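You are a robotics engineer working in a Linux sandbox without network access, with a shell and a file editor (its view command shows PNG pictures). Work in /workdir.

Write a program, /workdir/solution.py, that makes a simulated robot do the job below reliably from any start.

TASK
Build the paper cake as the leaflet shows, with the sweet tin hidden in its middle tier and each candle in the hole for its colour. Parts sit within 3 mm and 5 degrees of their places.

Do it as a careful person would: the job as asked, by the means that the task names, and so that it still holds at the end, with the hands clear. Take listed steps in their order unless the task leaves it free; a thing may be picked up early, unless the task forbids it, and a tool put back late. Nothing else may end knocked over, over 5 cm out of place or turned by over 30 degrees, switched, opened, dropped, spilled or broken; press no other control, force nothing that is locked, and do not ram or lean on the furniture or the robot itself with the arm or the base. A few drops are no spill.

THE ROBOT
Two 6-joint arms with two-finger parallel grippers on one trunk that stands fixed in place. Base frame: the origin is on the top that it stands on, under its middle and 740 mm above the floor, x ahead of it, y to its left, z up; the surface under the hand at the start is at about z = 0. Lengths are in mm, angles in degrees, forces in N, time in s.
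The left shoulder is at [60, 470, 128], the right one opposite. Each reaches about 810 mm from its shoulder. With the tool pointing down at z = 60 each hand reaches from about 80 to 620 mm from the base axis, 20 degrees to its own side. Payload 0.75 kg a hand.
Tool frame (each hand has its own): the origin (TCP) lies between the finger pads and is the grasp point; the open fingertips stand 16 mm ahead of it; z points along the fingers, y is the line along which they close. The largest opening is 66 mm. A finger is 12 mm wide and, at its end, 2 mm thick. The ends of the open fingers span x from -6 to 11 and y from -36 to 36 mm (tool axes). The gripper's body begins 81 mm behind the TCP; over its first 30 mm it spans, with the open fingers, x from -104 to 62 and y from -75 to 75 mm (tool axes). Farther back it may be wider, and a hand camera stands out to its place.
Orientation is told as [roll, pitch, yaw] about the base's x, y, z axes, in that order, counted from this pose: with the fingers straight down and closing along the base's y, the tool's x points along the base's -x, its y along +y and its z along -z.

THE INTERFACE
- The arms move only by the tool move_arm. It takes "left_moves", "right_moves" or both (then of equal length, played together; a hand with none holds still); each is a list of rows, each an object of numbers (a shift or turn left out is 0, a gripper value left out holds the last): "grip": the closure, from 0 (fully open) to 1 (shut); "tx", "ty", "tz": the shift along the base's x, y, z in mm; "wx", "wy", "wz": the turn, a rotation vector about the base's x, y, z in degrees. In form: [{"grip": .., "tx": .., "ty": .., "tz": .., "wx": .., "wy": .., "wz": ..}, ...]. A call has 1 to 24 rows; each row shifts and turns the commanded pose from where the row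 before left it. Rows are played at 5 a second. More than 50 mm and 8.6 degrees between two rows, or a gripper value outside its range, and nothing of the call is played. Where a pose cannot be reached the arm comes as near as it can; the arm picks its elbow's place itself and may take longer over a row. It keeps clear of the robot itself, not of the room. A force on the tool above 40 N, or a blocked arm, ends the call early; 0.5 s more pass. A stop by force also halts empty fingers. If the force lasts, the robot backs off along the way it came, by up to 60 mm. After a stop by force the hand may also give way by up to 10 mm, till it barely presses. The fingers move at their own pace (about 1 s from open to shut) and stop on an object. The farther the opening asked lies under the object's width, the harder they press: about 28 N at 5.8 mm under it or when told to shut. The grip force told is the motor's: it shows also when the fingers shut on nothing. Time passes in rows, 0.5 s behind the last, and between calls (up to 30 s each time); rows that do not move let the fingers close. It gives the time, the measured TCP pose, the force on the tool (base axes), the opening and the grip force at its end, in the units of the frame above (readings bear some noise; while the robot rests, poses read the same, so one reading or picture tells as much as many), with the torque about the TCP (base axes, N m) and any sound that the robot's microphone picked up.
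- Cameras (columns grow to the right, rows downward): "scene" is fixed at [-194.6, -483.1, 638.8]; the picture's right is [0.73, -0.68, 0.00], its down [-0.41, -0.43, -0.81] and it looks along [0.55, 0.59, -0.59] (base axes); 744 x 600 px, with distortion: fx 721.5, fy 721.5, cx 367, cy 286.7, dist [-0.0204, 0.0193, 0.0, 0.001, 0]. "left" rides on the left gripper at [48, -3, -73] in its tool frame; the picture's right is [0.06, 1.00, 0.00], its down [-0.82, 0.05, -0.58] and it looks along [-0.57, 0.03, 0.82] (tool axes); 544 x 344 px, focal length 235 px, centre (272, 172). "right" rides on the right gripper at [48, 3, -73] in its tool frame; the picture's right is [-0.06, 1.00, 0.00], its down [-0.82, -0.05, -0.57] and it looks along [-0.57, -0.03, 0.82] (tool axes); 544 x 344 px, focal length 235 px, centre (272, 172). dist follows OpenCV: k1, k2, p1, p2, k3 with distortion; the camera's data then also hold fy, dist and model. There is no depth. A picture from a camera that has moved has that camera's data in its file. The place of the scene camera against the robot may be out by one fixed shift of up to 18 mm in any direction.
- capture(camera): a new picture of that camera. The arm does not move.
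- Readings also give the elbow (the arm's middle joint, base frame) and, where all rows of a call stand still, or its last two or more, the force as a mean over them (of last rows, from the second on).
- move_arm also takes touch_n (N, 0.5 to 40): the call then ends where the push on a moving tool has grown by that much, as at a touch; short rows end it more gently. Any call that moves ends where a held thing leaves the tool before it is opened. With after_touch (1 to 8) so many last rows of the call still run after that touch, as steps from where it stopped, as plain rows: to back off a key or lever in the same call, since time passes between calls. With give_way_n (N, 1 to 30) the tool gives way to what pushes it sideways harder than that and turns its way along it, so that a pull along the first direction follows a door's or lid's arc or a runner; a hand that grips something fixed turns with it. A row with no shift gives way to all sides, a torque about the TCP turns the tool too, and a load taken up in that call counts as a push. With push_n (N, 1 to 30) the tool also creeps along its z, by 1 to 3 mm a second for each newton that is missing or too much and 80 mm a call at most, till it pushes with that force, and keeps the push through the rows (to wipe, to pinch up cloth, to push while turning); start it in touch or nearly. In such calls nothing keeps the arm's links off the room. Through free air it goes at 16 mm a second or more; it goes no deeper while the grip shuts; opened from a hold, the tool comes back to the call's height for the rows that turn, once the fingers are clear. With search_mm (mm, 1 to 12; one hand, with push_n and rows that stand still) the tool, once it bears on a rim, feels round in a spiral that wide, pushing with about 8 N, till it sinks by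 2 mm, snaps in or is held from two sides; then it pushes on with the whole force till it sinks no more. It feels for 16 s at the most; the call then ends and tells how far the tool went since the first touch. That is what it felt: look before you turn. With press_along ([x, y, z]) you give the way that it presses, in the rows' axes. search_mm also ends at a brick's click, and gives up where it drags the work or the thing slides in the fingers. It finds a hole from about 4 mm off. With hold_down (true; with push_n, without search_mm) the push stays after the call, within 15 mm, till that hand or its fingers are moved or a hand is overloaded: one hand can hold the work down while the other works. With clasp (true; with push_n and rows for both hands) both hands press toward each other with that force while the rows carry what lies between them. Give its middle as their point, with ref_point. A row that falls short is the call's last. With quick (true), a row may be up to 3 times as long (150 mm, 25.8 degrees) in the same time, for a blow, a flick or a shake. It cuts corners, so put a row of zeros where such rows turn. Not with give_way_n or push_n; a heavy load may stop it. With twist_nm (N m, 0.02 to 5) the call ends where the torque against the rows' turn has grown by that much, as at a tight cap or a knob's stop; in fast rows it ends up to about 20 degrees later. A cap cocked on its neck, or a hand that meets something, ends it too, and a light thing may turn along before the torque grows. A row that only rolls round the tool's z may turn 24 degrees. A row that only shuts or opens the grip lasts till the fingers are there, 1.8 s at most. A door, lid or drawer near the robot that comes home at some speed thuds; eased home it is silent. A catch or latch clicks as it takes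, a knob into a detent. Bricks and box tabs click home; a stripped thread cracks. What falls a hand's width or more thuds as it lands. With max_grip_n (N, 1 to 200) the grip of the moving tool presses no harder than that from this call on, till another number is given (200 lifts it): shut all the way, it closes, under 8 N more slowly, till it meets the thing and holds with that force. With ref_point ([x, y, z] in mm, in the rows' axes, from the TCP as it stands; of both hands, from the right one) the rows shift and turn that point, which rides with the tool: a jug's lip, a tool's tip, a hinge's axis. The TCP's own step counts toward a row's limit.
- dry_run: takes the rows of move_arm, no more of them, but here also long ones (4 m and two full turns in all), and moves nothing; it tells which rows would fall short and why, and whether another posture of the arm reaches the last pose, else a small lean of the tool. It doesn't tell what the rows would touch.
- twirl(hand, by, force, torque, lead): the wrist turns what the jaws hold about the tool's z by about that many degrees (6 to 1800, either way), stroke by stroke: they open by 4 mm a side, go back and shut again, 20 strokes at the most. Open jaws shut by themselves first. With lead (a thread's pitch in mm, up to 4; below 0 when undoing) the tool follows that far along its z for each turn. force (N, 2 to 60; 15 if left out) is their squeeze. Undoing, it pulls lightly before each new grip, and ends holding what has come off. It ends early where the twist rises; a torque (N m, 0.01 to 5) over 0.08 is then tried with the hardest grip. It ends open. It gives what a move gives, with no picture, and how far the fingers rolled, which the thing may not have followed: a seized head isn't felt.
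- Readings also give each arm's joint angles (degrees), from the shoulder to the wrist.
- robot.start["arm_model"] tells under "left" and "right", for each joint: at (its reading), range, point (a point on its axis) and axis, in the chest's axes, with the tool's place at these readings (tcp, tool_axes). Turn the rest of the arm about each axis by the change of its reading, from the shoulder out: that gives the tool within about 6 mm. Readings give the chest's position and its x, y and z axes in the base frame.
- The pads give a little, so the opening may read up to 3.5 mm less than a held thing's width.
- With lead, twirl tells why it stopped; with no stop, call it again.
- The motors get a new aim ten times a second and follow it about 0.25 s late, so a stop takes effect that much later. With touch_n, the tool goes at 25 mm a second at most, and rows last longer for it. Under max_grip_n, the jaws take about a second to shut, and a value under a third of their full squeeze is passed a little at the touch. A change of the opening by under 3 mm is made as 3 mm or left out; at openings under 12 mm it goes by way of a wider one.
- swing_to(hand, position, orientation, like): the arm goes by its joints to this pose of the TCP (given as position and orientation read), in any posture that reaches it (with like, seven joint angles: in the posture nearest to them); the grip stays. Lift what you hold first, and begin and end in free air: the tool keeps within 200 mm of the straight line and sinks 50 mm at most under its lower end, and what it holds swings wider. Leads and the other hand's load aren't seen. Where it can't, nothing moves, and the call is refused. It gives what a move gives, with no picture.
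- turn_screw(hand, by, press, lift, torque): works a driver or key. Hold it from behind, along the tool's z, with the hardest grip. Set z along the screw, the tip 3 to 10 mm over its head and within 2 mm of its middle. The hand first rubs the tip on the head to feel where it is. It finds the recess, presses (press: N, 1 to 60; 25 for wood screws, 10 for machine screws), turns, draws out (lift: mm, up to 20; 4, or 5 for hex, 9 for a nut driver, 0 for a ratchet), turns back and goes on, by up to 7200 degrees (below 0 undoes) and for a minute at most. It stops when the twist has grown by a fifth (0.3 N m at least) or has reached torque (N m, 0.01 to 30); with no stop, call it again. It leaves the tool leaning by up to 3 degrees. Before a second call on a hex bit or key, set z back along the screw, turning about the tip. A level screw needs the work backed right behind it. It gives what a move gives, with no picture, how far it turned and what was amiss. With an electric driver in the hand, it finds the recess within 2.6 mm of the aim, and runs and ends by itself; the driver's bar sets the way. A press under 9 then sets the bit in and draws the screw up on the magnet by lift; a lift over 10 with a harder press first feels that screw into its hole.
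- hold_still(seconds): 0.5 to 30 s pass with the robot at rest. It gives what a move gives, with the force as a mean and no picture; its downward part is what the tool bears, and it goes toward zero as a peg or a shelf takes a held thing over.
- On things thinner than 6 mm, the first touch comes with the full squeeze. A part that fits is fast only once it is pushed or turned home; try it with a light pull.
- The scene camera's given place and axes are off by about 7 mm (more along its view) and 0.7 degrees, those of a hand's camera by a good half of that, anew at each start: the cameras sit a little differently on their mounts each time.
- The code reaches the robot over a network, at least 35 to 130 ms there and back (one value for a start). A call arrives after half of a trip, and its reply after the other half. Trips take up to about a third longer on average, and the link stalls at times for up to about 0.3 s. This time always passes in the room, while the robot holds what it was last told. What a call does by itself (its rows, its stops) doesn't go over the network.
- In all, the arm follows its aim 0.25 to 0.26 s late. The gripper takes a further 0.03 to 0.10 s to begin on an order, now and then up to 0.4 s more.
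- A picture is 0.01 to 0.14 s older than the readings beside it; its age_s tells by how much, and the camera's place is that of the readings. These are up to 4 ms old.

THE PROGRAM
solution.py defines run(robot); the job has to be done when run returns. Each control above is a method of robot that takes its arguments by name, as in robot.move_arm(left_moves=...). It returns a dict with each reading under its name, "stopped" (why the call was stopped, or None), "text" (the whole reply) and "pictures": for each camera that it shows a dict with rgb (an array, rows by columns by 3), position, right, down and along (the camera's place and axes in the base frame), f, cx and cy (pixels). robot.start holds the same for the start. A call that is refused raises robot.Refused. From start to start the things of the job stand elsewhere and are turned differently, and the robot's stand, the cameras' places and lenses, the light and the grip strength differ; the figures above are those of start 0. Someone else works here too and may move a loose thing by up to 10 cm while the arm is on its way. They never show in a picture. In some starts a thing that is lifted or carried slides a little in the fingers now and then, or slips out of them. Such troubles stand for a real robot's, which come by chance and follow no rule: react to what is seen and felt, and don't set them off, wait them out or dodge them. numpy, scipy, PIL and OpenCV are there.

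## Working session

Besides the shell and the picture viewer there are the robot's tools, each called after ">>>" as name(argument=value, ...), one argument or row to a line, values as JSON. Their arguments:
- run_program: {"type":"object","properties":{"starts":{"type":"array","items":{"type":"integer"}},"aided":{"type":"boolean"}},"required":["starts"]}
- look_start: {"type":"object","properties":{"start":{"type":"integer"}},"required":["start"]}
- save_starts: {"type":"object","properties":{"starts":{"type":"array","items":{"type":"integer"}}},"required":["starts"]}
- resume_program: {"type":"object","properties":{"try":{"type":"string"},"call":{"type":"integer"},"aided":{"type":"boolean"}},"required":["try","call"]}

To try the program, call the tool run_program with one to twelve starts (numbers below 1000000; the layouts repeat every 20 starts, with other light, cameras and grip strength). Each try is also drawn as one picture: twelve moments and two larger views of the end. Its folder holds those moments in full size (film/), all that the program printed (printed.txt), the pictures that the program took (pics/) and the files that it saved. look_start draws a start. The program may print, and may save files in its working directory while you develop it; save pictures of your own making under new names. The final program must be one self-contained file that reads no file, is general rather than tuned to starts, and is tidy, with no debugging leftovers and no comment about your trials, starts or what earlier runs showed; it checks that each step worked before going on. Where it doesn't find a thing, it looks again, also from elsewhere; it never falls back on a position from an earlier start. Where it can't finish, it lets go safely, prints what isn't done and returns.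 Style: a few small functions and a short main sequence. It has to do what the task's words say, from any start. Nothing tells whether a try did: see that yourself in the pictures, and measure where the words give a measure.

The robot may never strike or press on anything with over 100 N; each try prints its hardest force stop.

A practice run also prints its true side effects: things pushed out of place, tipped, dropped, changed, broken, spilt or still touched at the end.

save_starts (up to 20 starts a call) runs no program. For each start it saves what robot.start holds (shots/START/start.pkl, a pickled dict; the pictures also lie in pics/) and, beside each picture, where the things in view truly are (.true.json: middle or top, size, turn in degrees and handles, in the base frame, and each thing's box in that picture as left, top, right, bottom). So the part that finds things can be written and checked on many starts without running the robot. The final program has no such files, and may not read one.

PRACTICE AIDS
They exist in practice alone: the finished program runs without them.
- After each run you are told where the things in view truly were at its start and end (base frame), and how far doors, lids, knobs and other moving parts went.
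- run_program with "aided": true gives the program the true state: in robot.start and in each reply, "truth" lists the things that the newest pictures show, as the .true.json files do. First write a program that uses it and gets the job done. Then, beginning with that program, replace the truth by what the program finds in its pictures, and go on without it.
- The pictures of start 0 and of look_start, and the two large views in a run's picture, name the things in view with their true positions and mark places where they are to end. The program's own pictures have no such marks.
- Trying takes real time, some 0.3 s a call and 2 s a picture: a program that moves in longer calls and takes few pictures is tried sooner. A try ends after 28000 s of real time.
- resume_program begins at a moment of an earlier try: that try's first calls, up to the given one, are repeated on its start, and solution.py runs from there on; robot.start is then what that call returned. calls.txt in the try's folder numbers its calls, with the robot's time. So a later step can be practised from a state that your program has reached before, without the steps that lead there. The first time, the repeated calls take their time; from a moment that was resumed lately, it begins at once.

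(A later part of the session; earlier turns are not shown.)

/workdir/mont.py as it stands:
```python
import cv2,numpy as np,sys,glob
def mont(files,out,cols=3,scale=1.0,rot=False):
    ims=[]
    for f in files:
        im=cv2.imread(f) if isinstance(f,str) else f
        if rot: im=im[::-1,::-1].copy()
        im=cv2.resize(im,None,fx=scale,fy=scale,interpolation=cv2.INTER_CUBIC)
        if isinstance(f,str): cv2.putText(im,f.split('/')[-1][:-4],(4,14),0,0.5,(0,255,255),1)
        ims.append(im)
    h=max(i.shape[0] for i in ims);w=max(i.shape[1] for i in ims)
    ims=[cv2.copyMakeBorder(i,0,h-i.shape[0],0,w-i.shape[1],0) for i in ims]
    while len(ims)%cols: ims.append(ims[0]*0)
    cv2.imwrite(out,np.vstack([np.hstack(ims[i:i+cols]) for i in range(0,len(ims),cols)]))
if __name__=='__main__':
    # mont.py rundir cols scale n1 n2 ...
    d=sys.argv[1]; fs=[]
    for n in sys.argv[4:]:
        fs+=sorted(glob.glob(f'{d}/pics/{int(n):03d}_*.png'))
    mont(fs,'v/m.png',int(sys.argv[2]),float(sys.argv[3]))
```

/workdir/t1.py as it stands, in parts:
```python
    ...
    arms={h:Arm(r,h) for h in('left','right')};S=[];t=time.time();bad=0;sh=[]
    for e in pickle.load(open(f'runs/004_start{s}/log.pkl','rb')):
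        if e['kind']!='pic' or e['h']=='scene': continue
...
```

```bash
cd /workdir; cat > show.py <<'E'
import sys,pickle,re
from mont import *
d=pickle.load(open(sys.argv[1]+'/log.pkl','rb'));ims=[]
for i,e in enumerate(d['log']):
    if re.search(sys.argv[4],f"{i}:{e['tag']}"):
        im=e['shot']['rgb'][::-1,::-1,::-1].copy()
        if len(sys.argv)>5: x0,y0,x1,y1=map(int,sys.argv[5].split(','));im=im[y0:y1,x0:x1].copy()
        cv2.putText(im,f"{i}:{e['tag']}",(2,10),0,.35,(0,255,255));ims.append(im)
mont(ims,'v/m.png',int(sys.argv[2]),float(sys.argv[3]))
E
python3 show.py runs/005_start0 3 1.15 'pre|grasp|lift'
```

```text
(no output)
```

View /workdir/v/m.png

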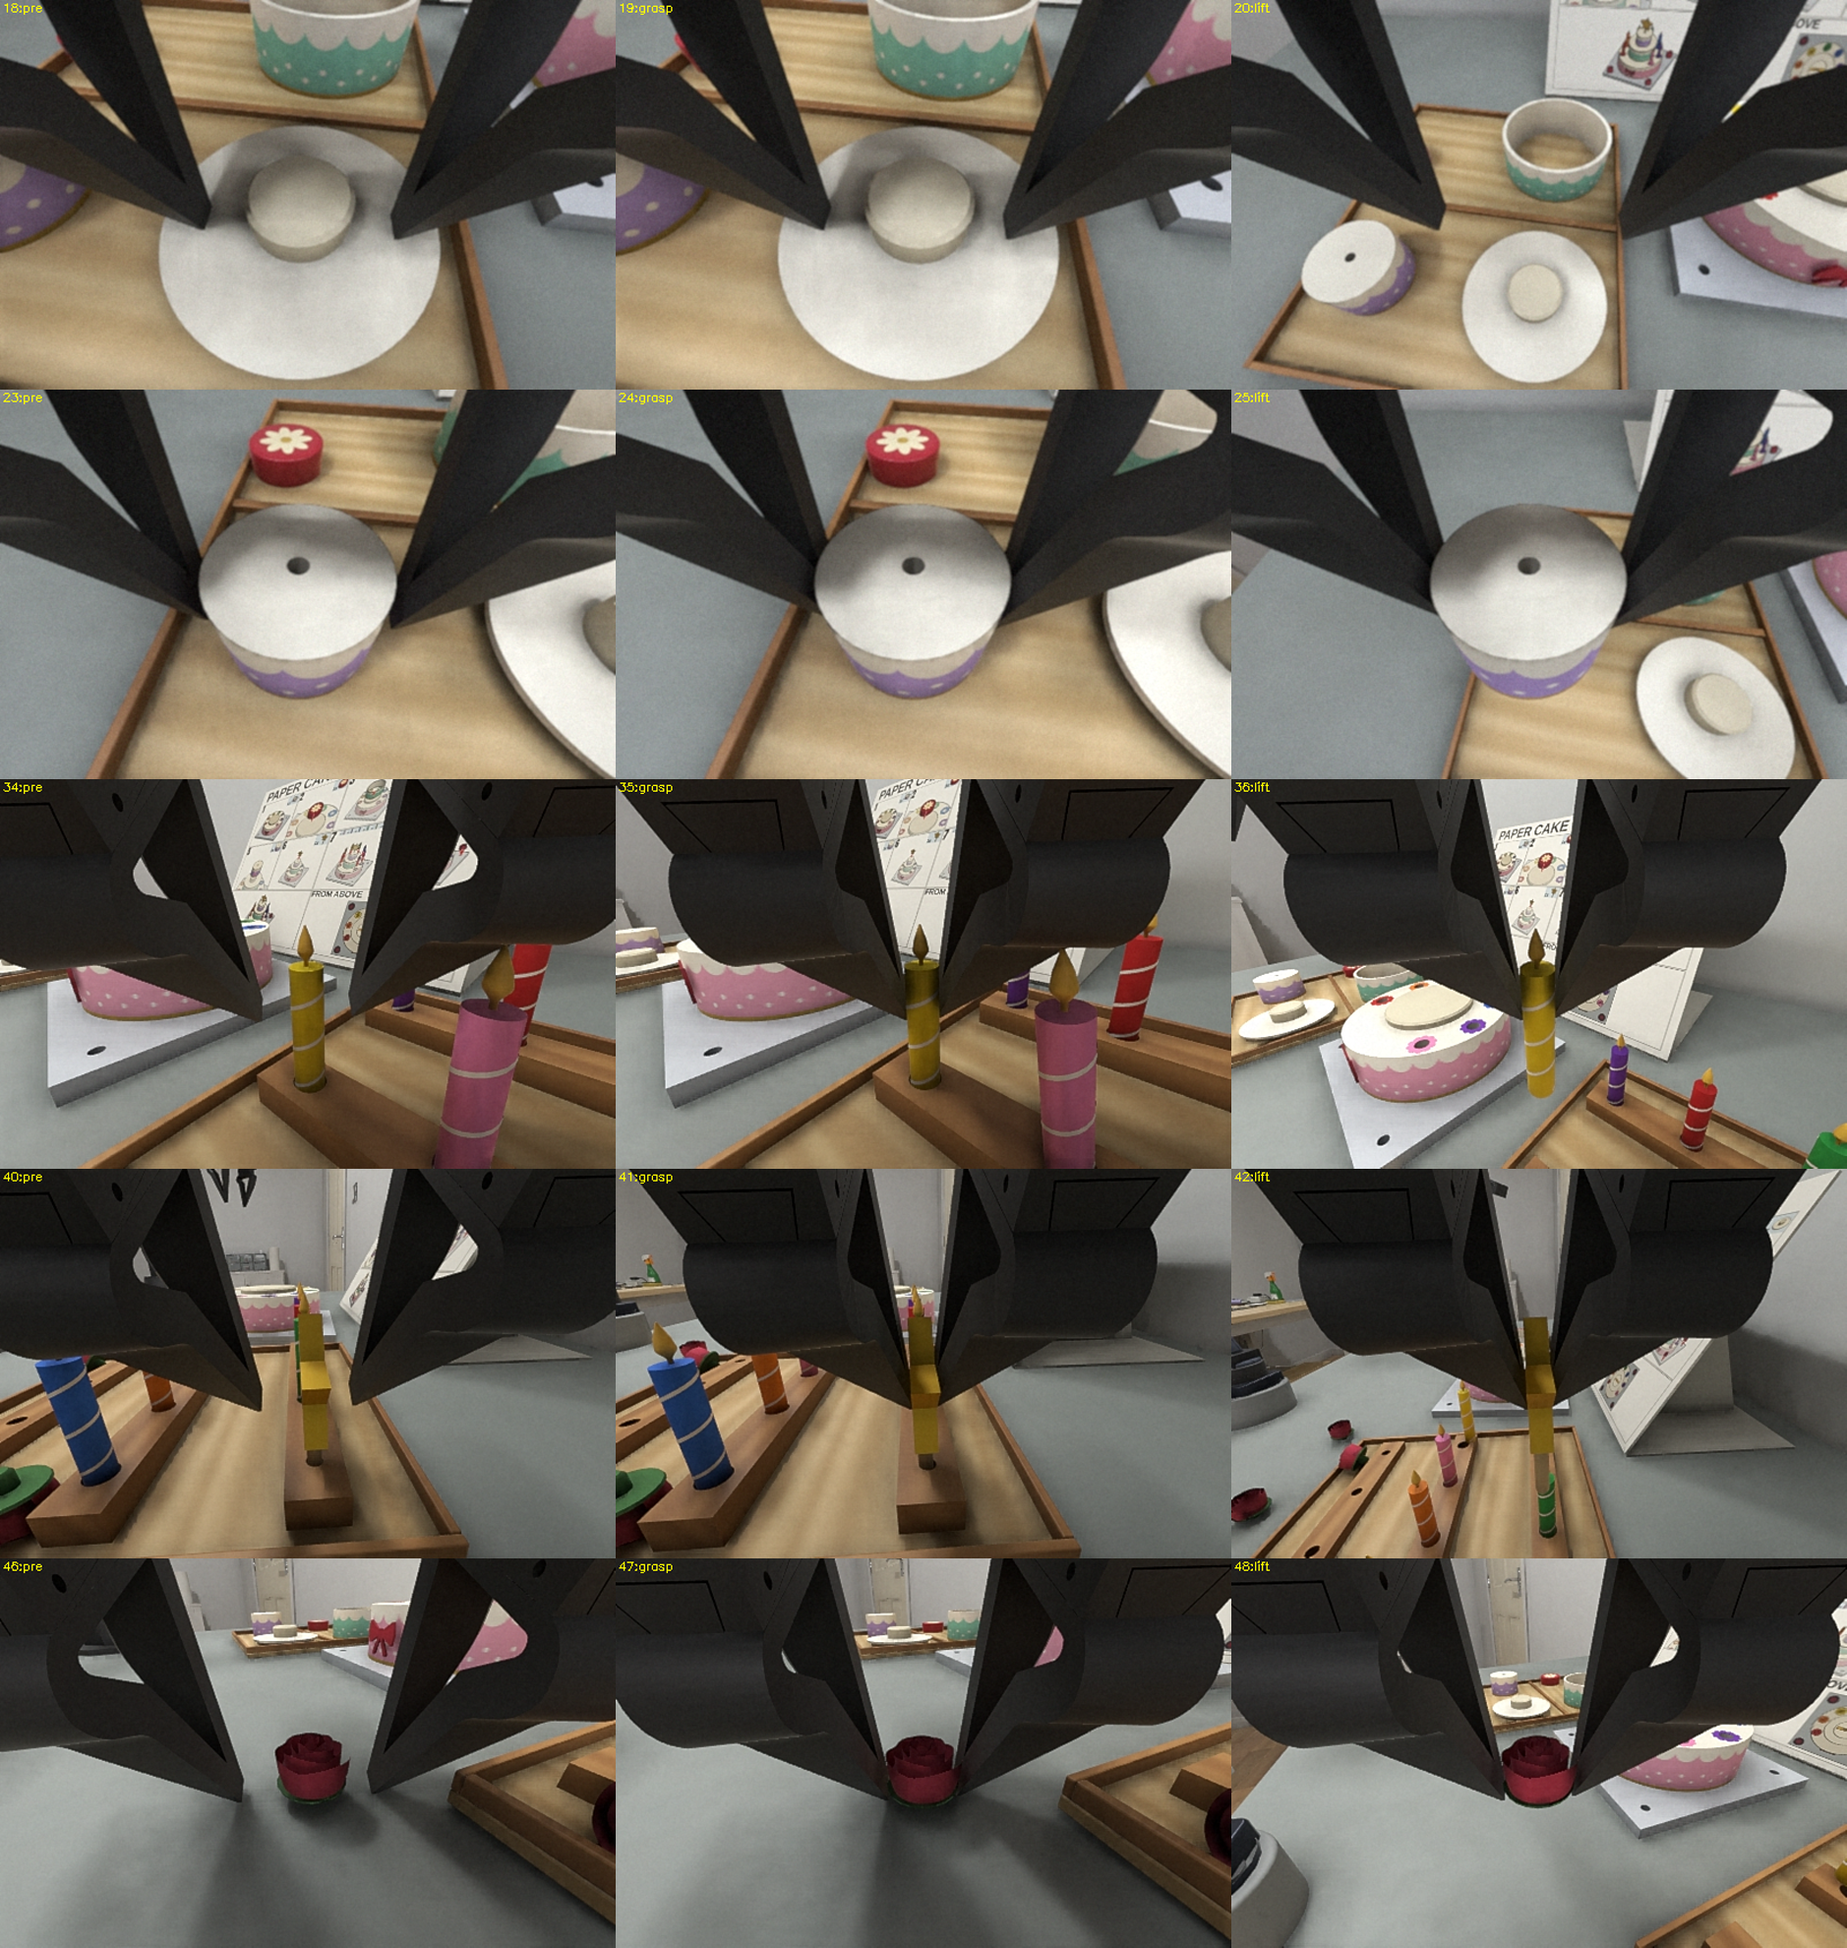

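```bash
cd /workdir; python3 show.py runs/005_start0 4 2.1 'top tier|yellow|star|rose' 170,100,390,320; cp v/m.png v/a.png; python3 show.py runs/005_start0 2 1.7 'grip'
```

```text
(no output)
```

View /workdir/v/a.png

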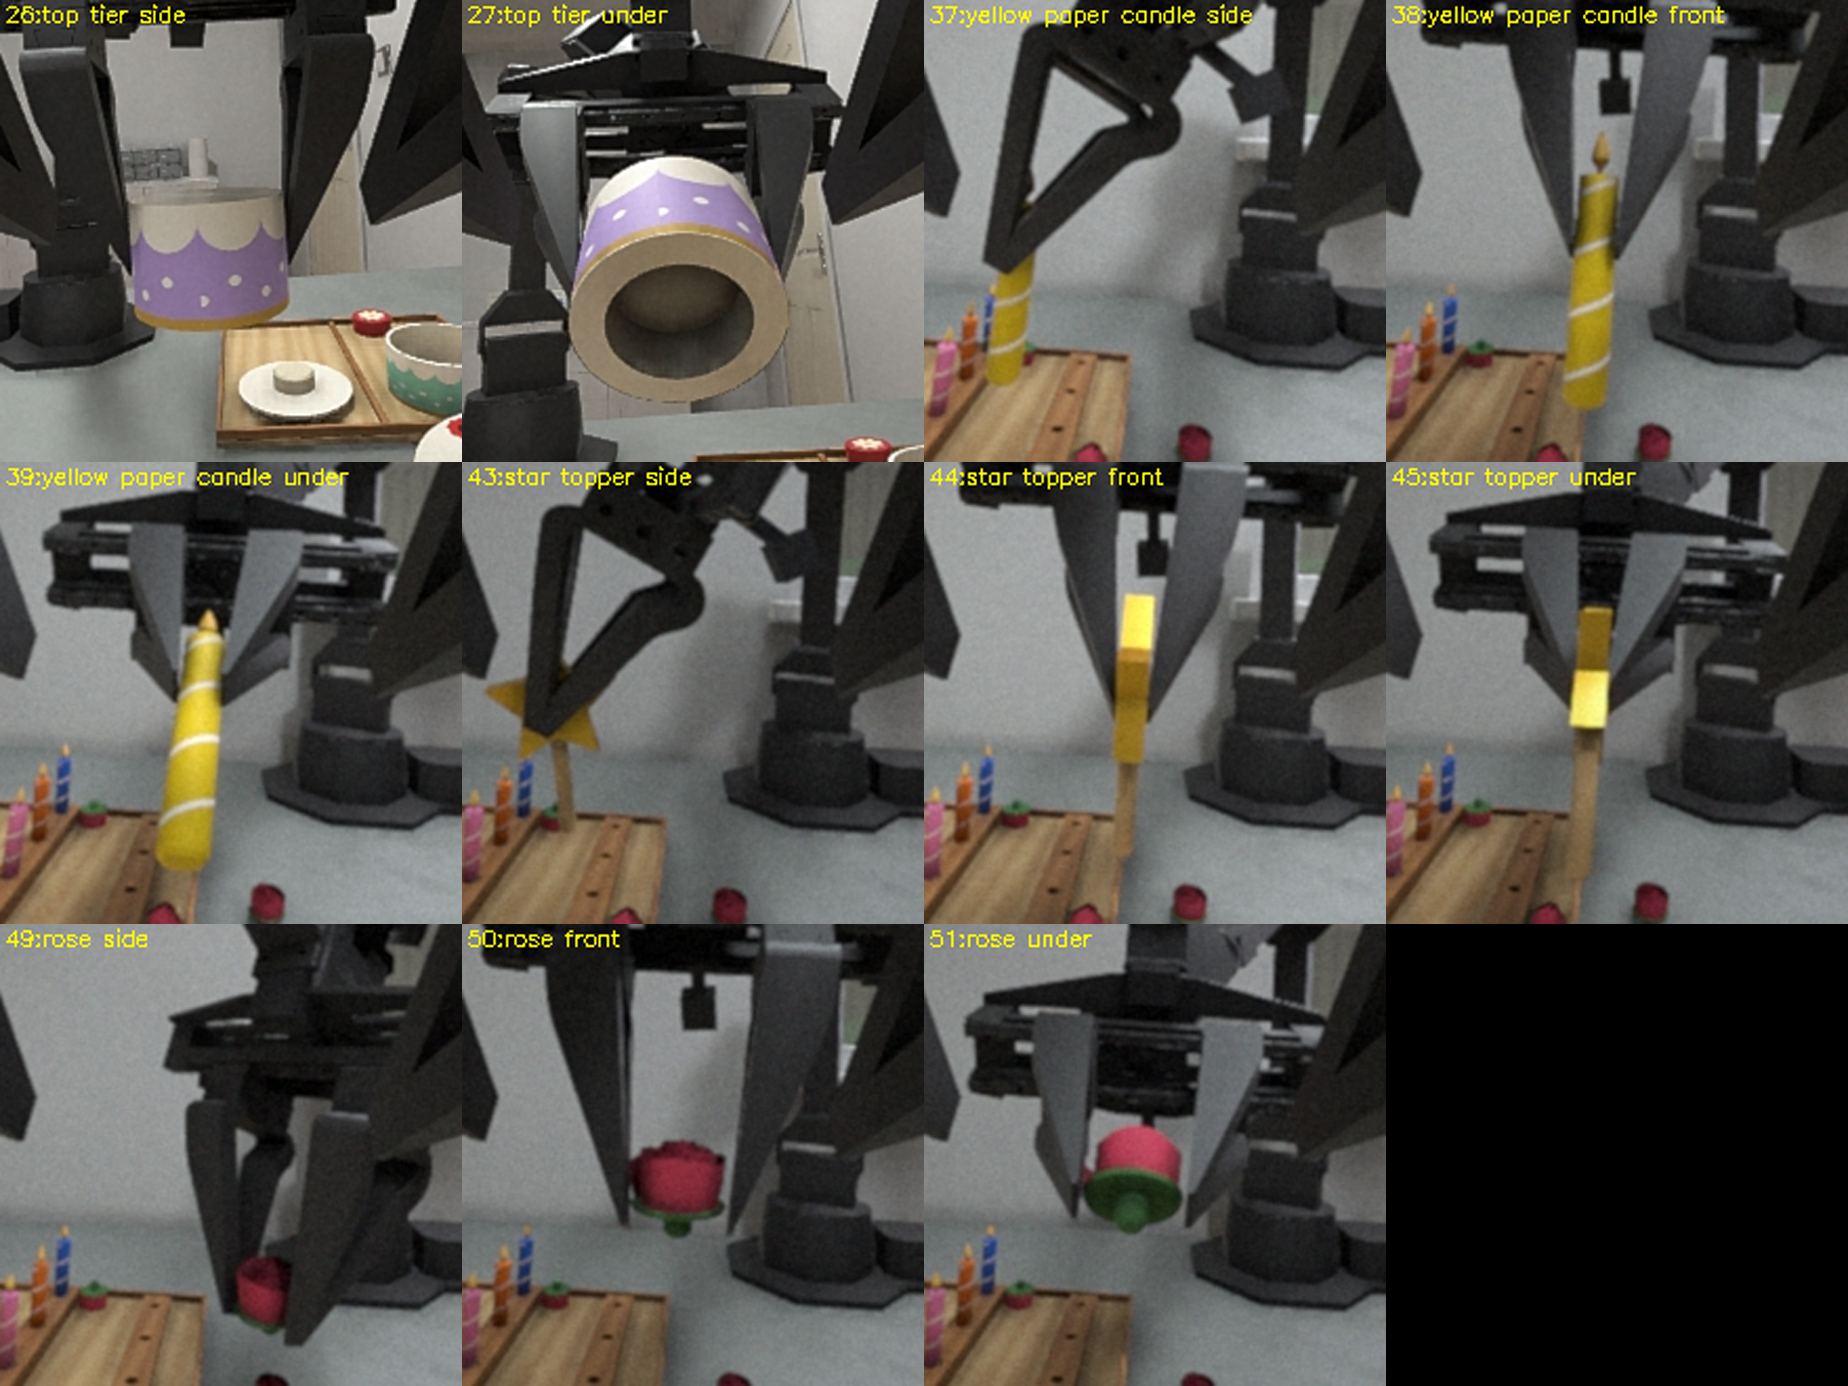

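View /workdir/v/m.png

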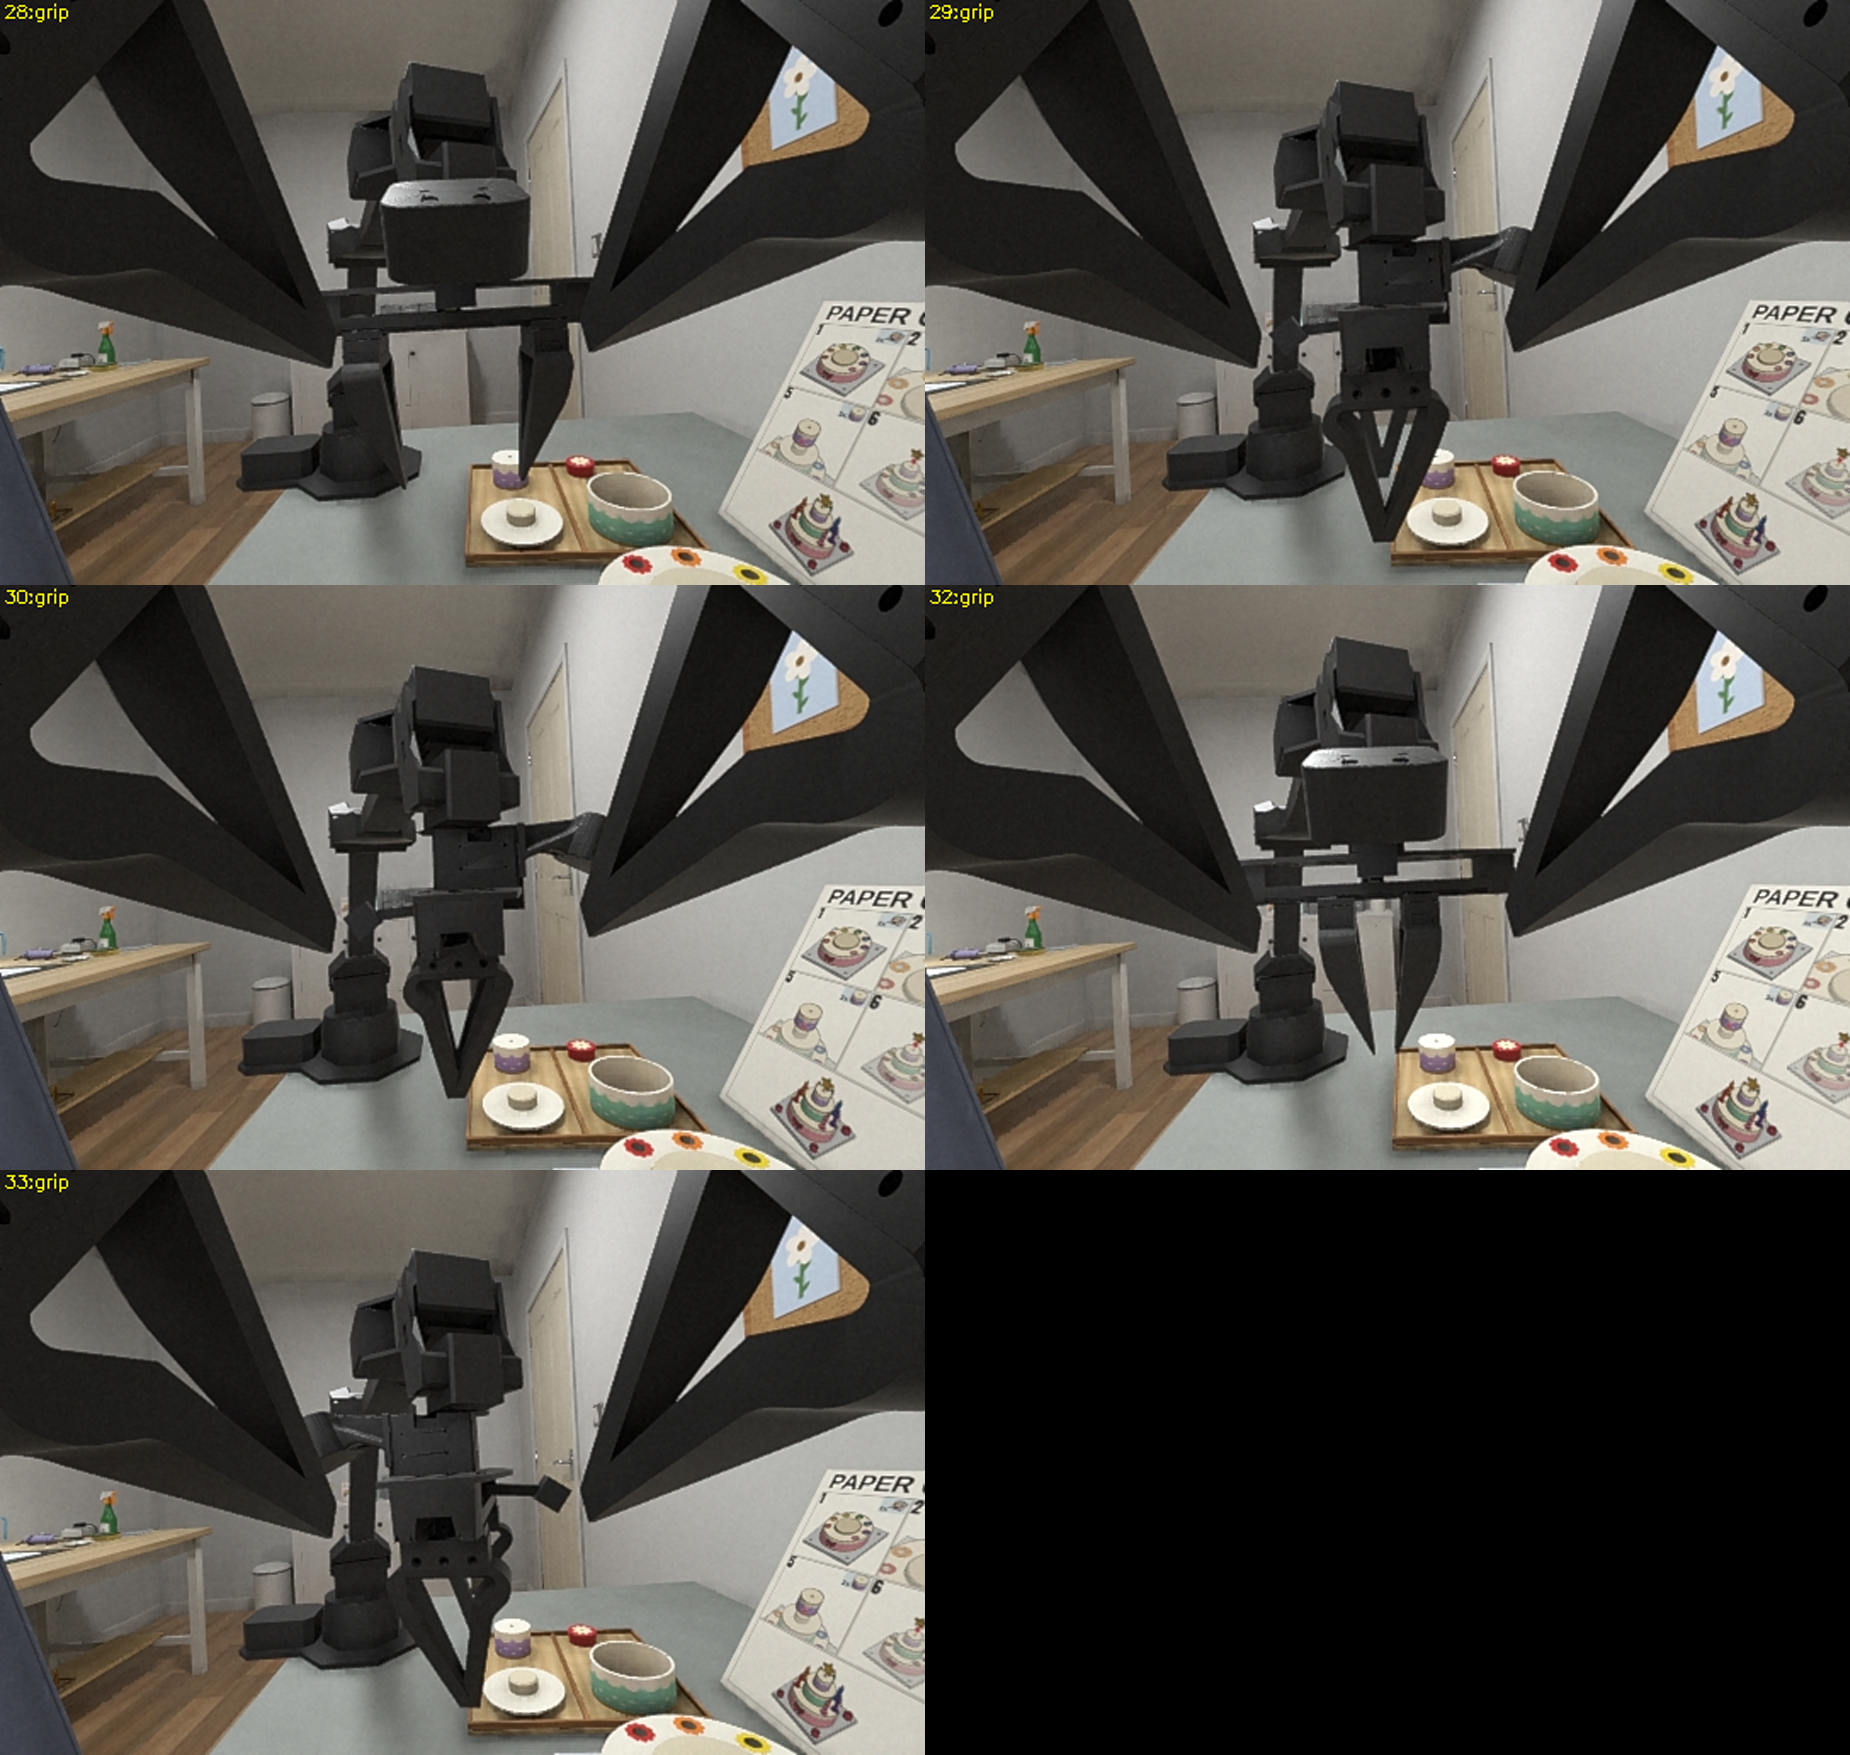

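```bash
cd /workdir && ls && cat build.sh && wc -l src/*.py exp.py solution.py
```

```text
__pycache__
an1.py
an2.py
an3.py
an4.py
build.sh
cal1.py
cal2.py
cal3.py
cal4.py
cal5.py
core.py
dev.py
exp.py
kin.py
mont.py
pics
poses1.pkl
rect.py
runs
shots
show.py
solution.py
src
start0
t1.py
t2.py
v
#!/bin/bash
cd /workdir; cat src/[a-y]_*.py > core.py
  101 src/a_geom.py
   92 src/b_parts.py
  123 src/c_vision.py
  114 src/d_arm.py
   47 src/e_calib.py
   41 exp.py
   35 solution.py
  553 total
```

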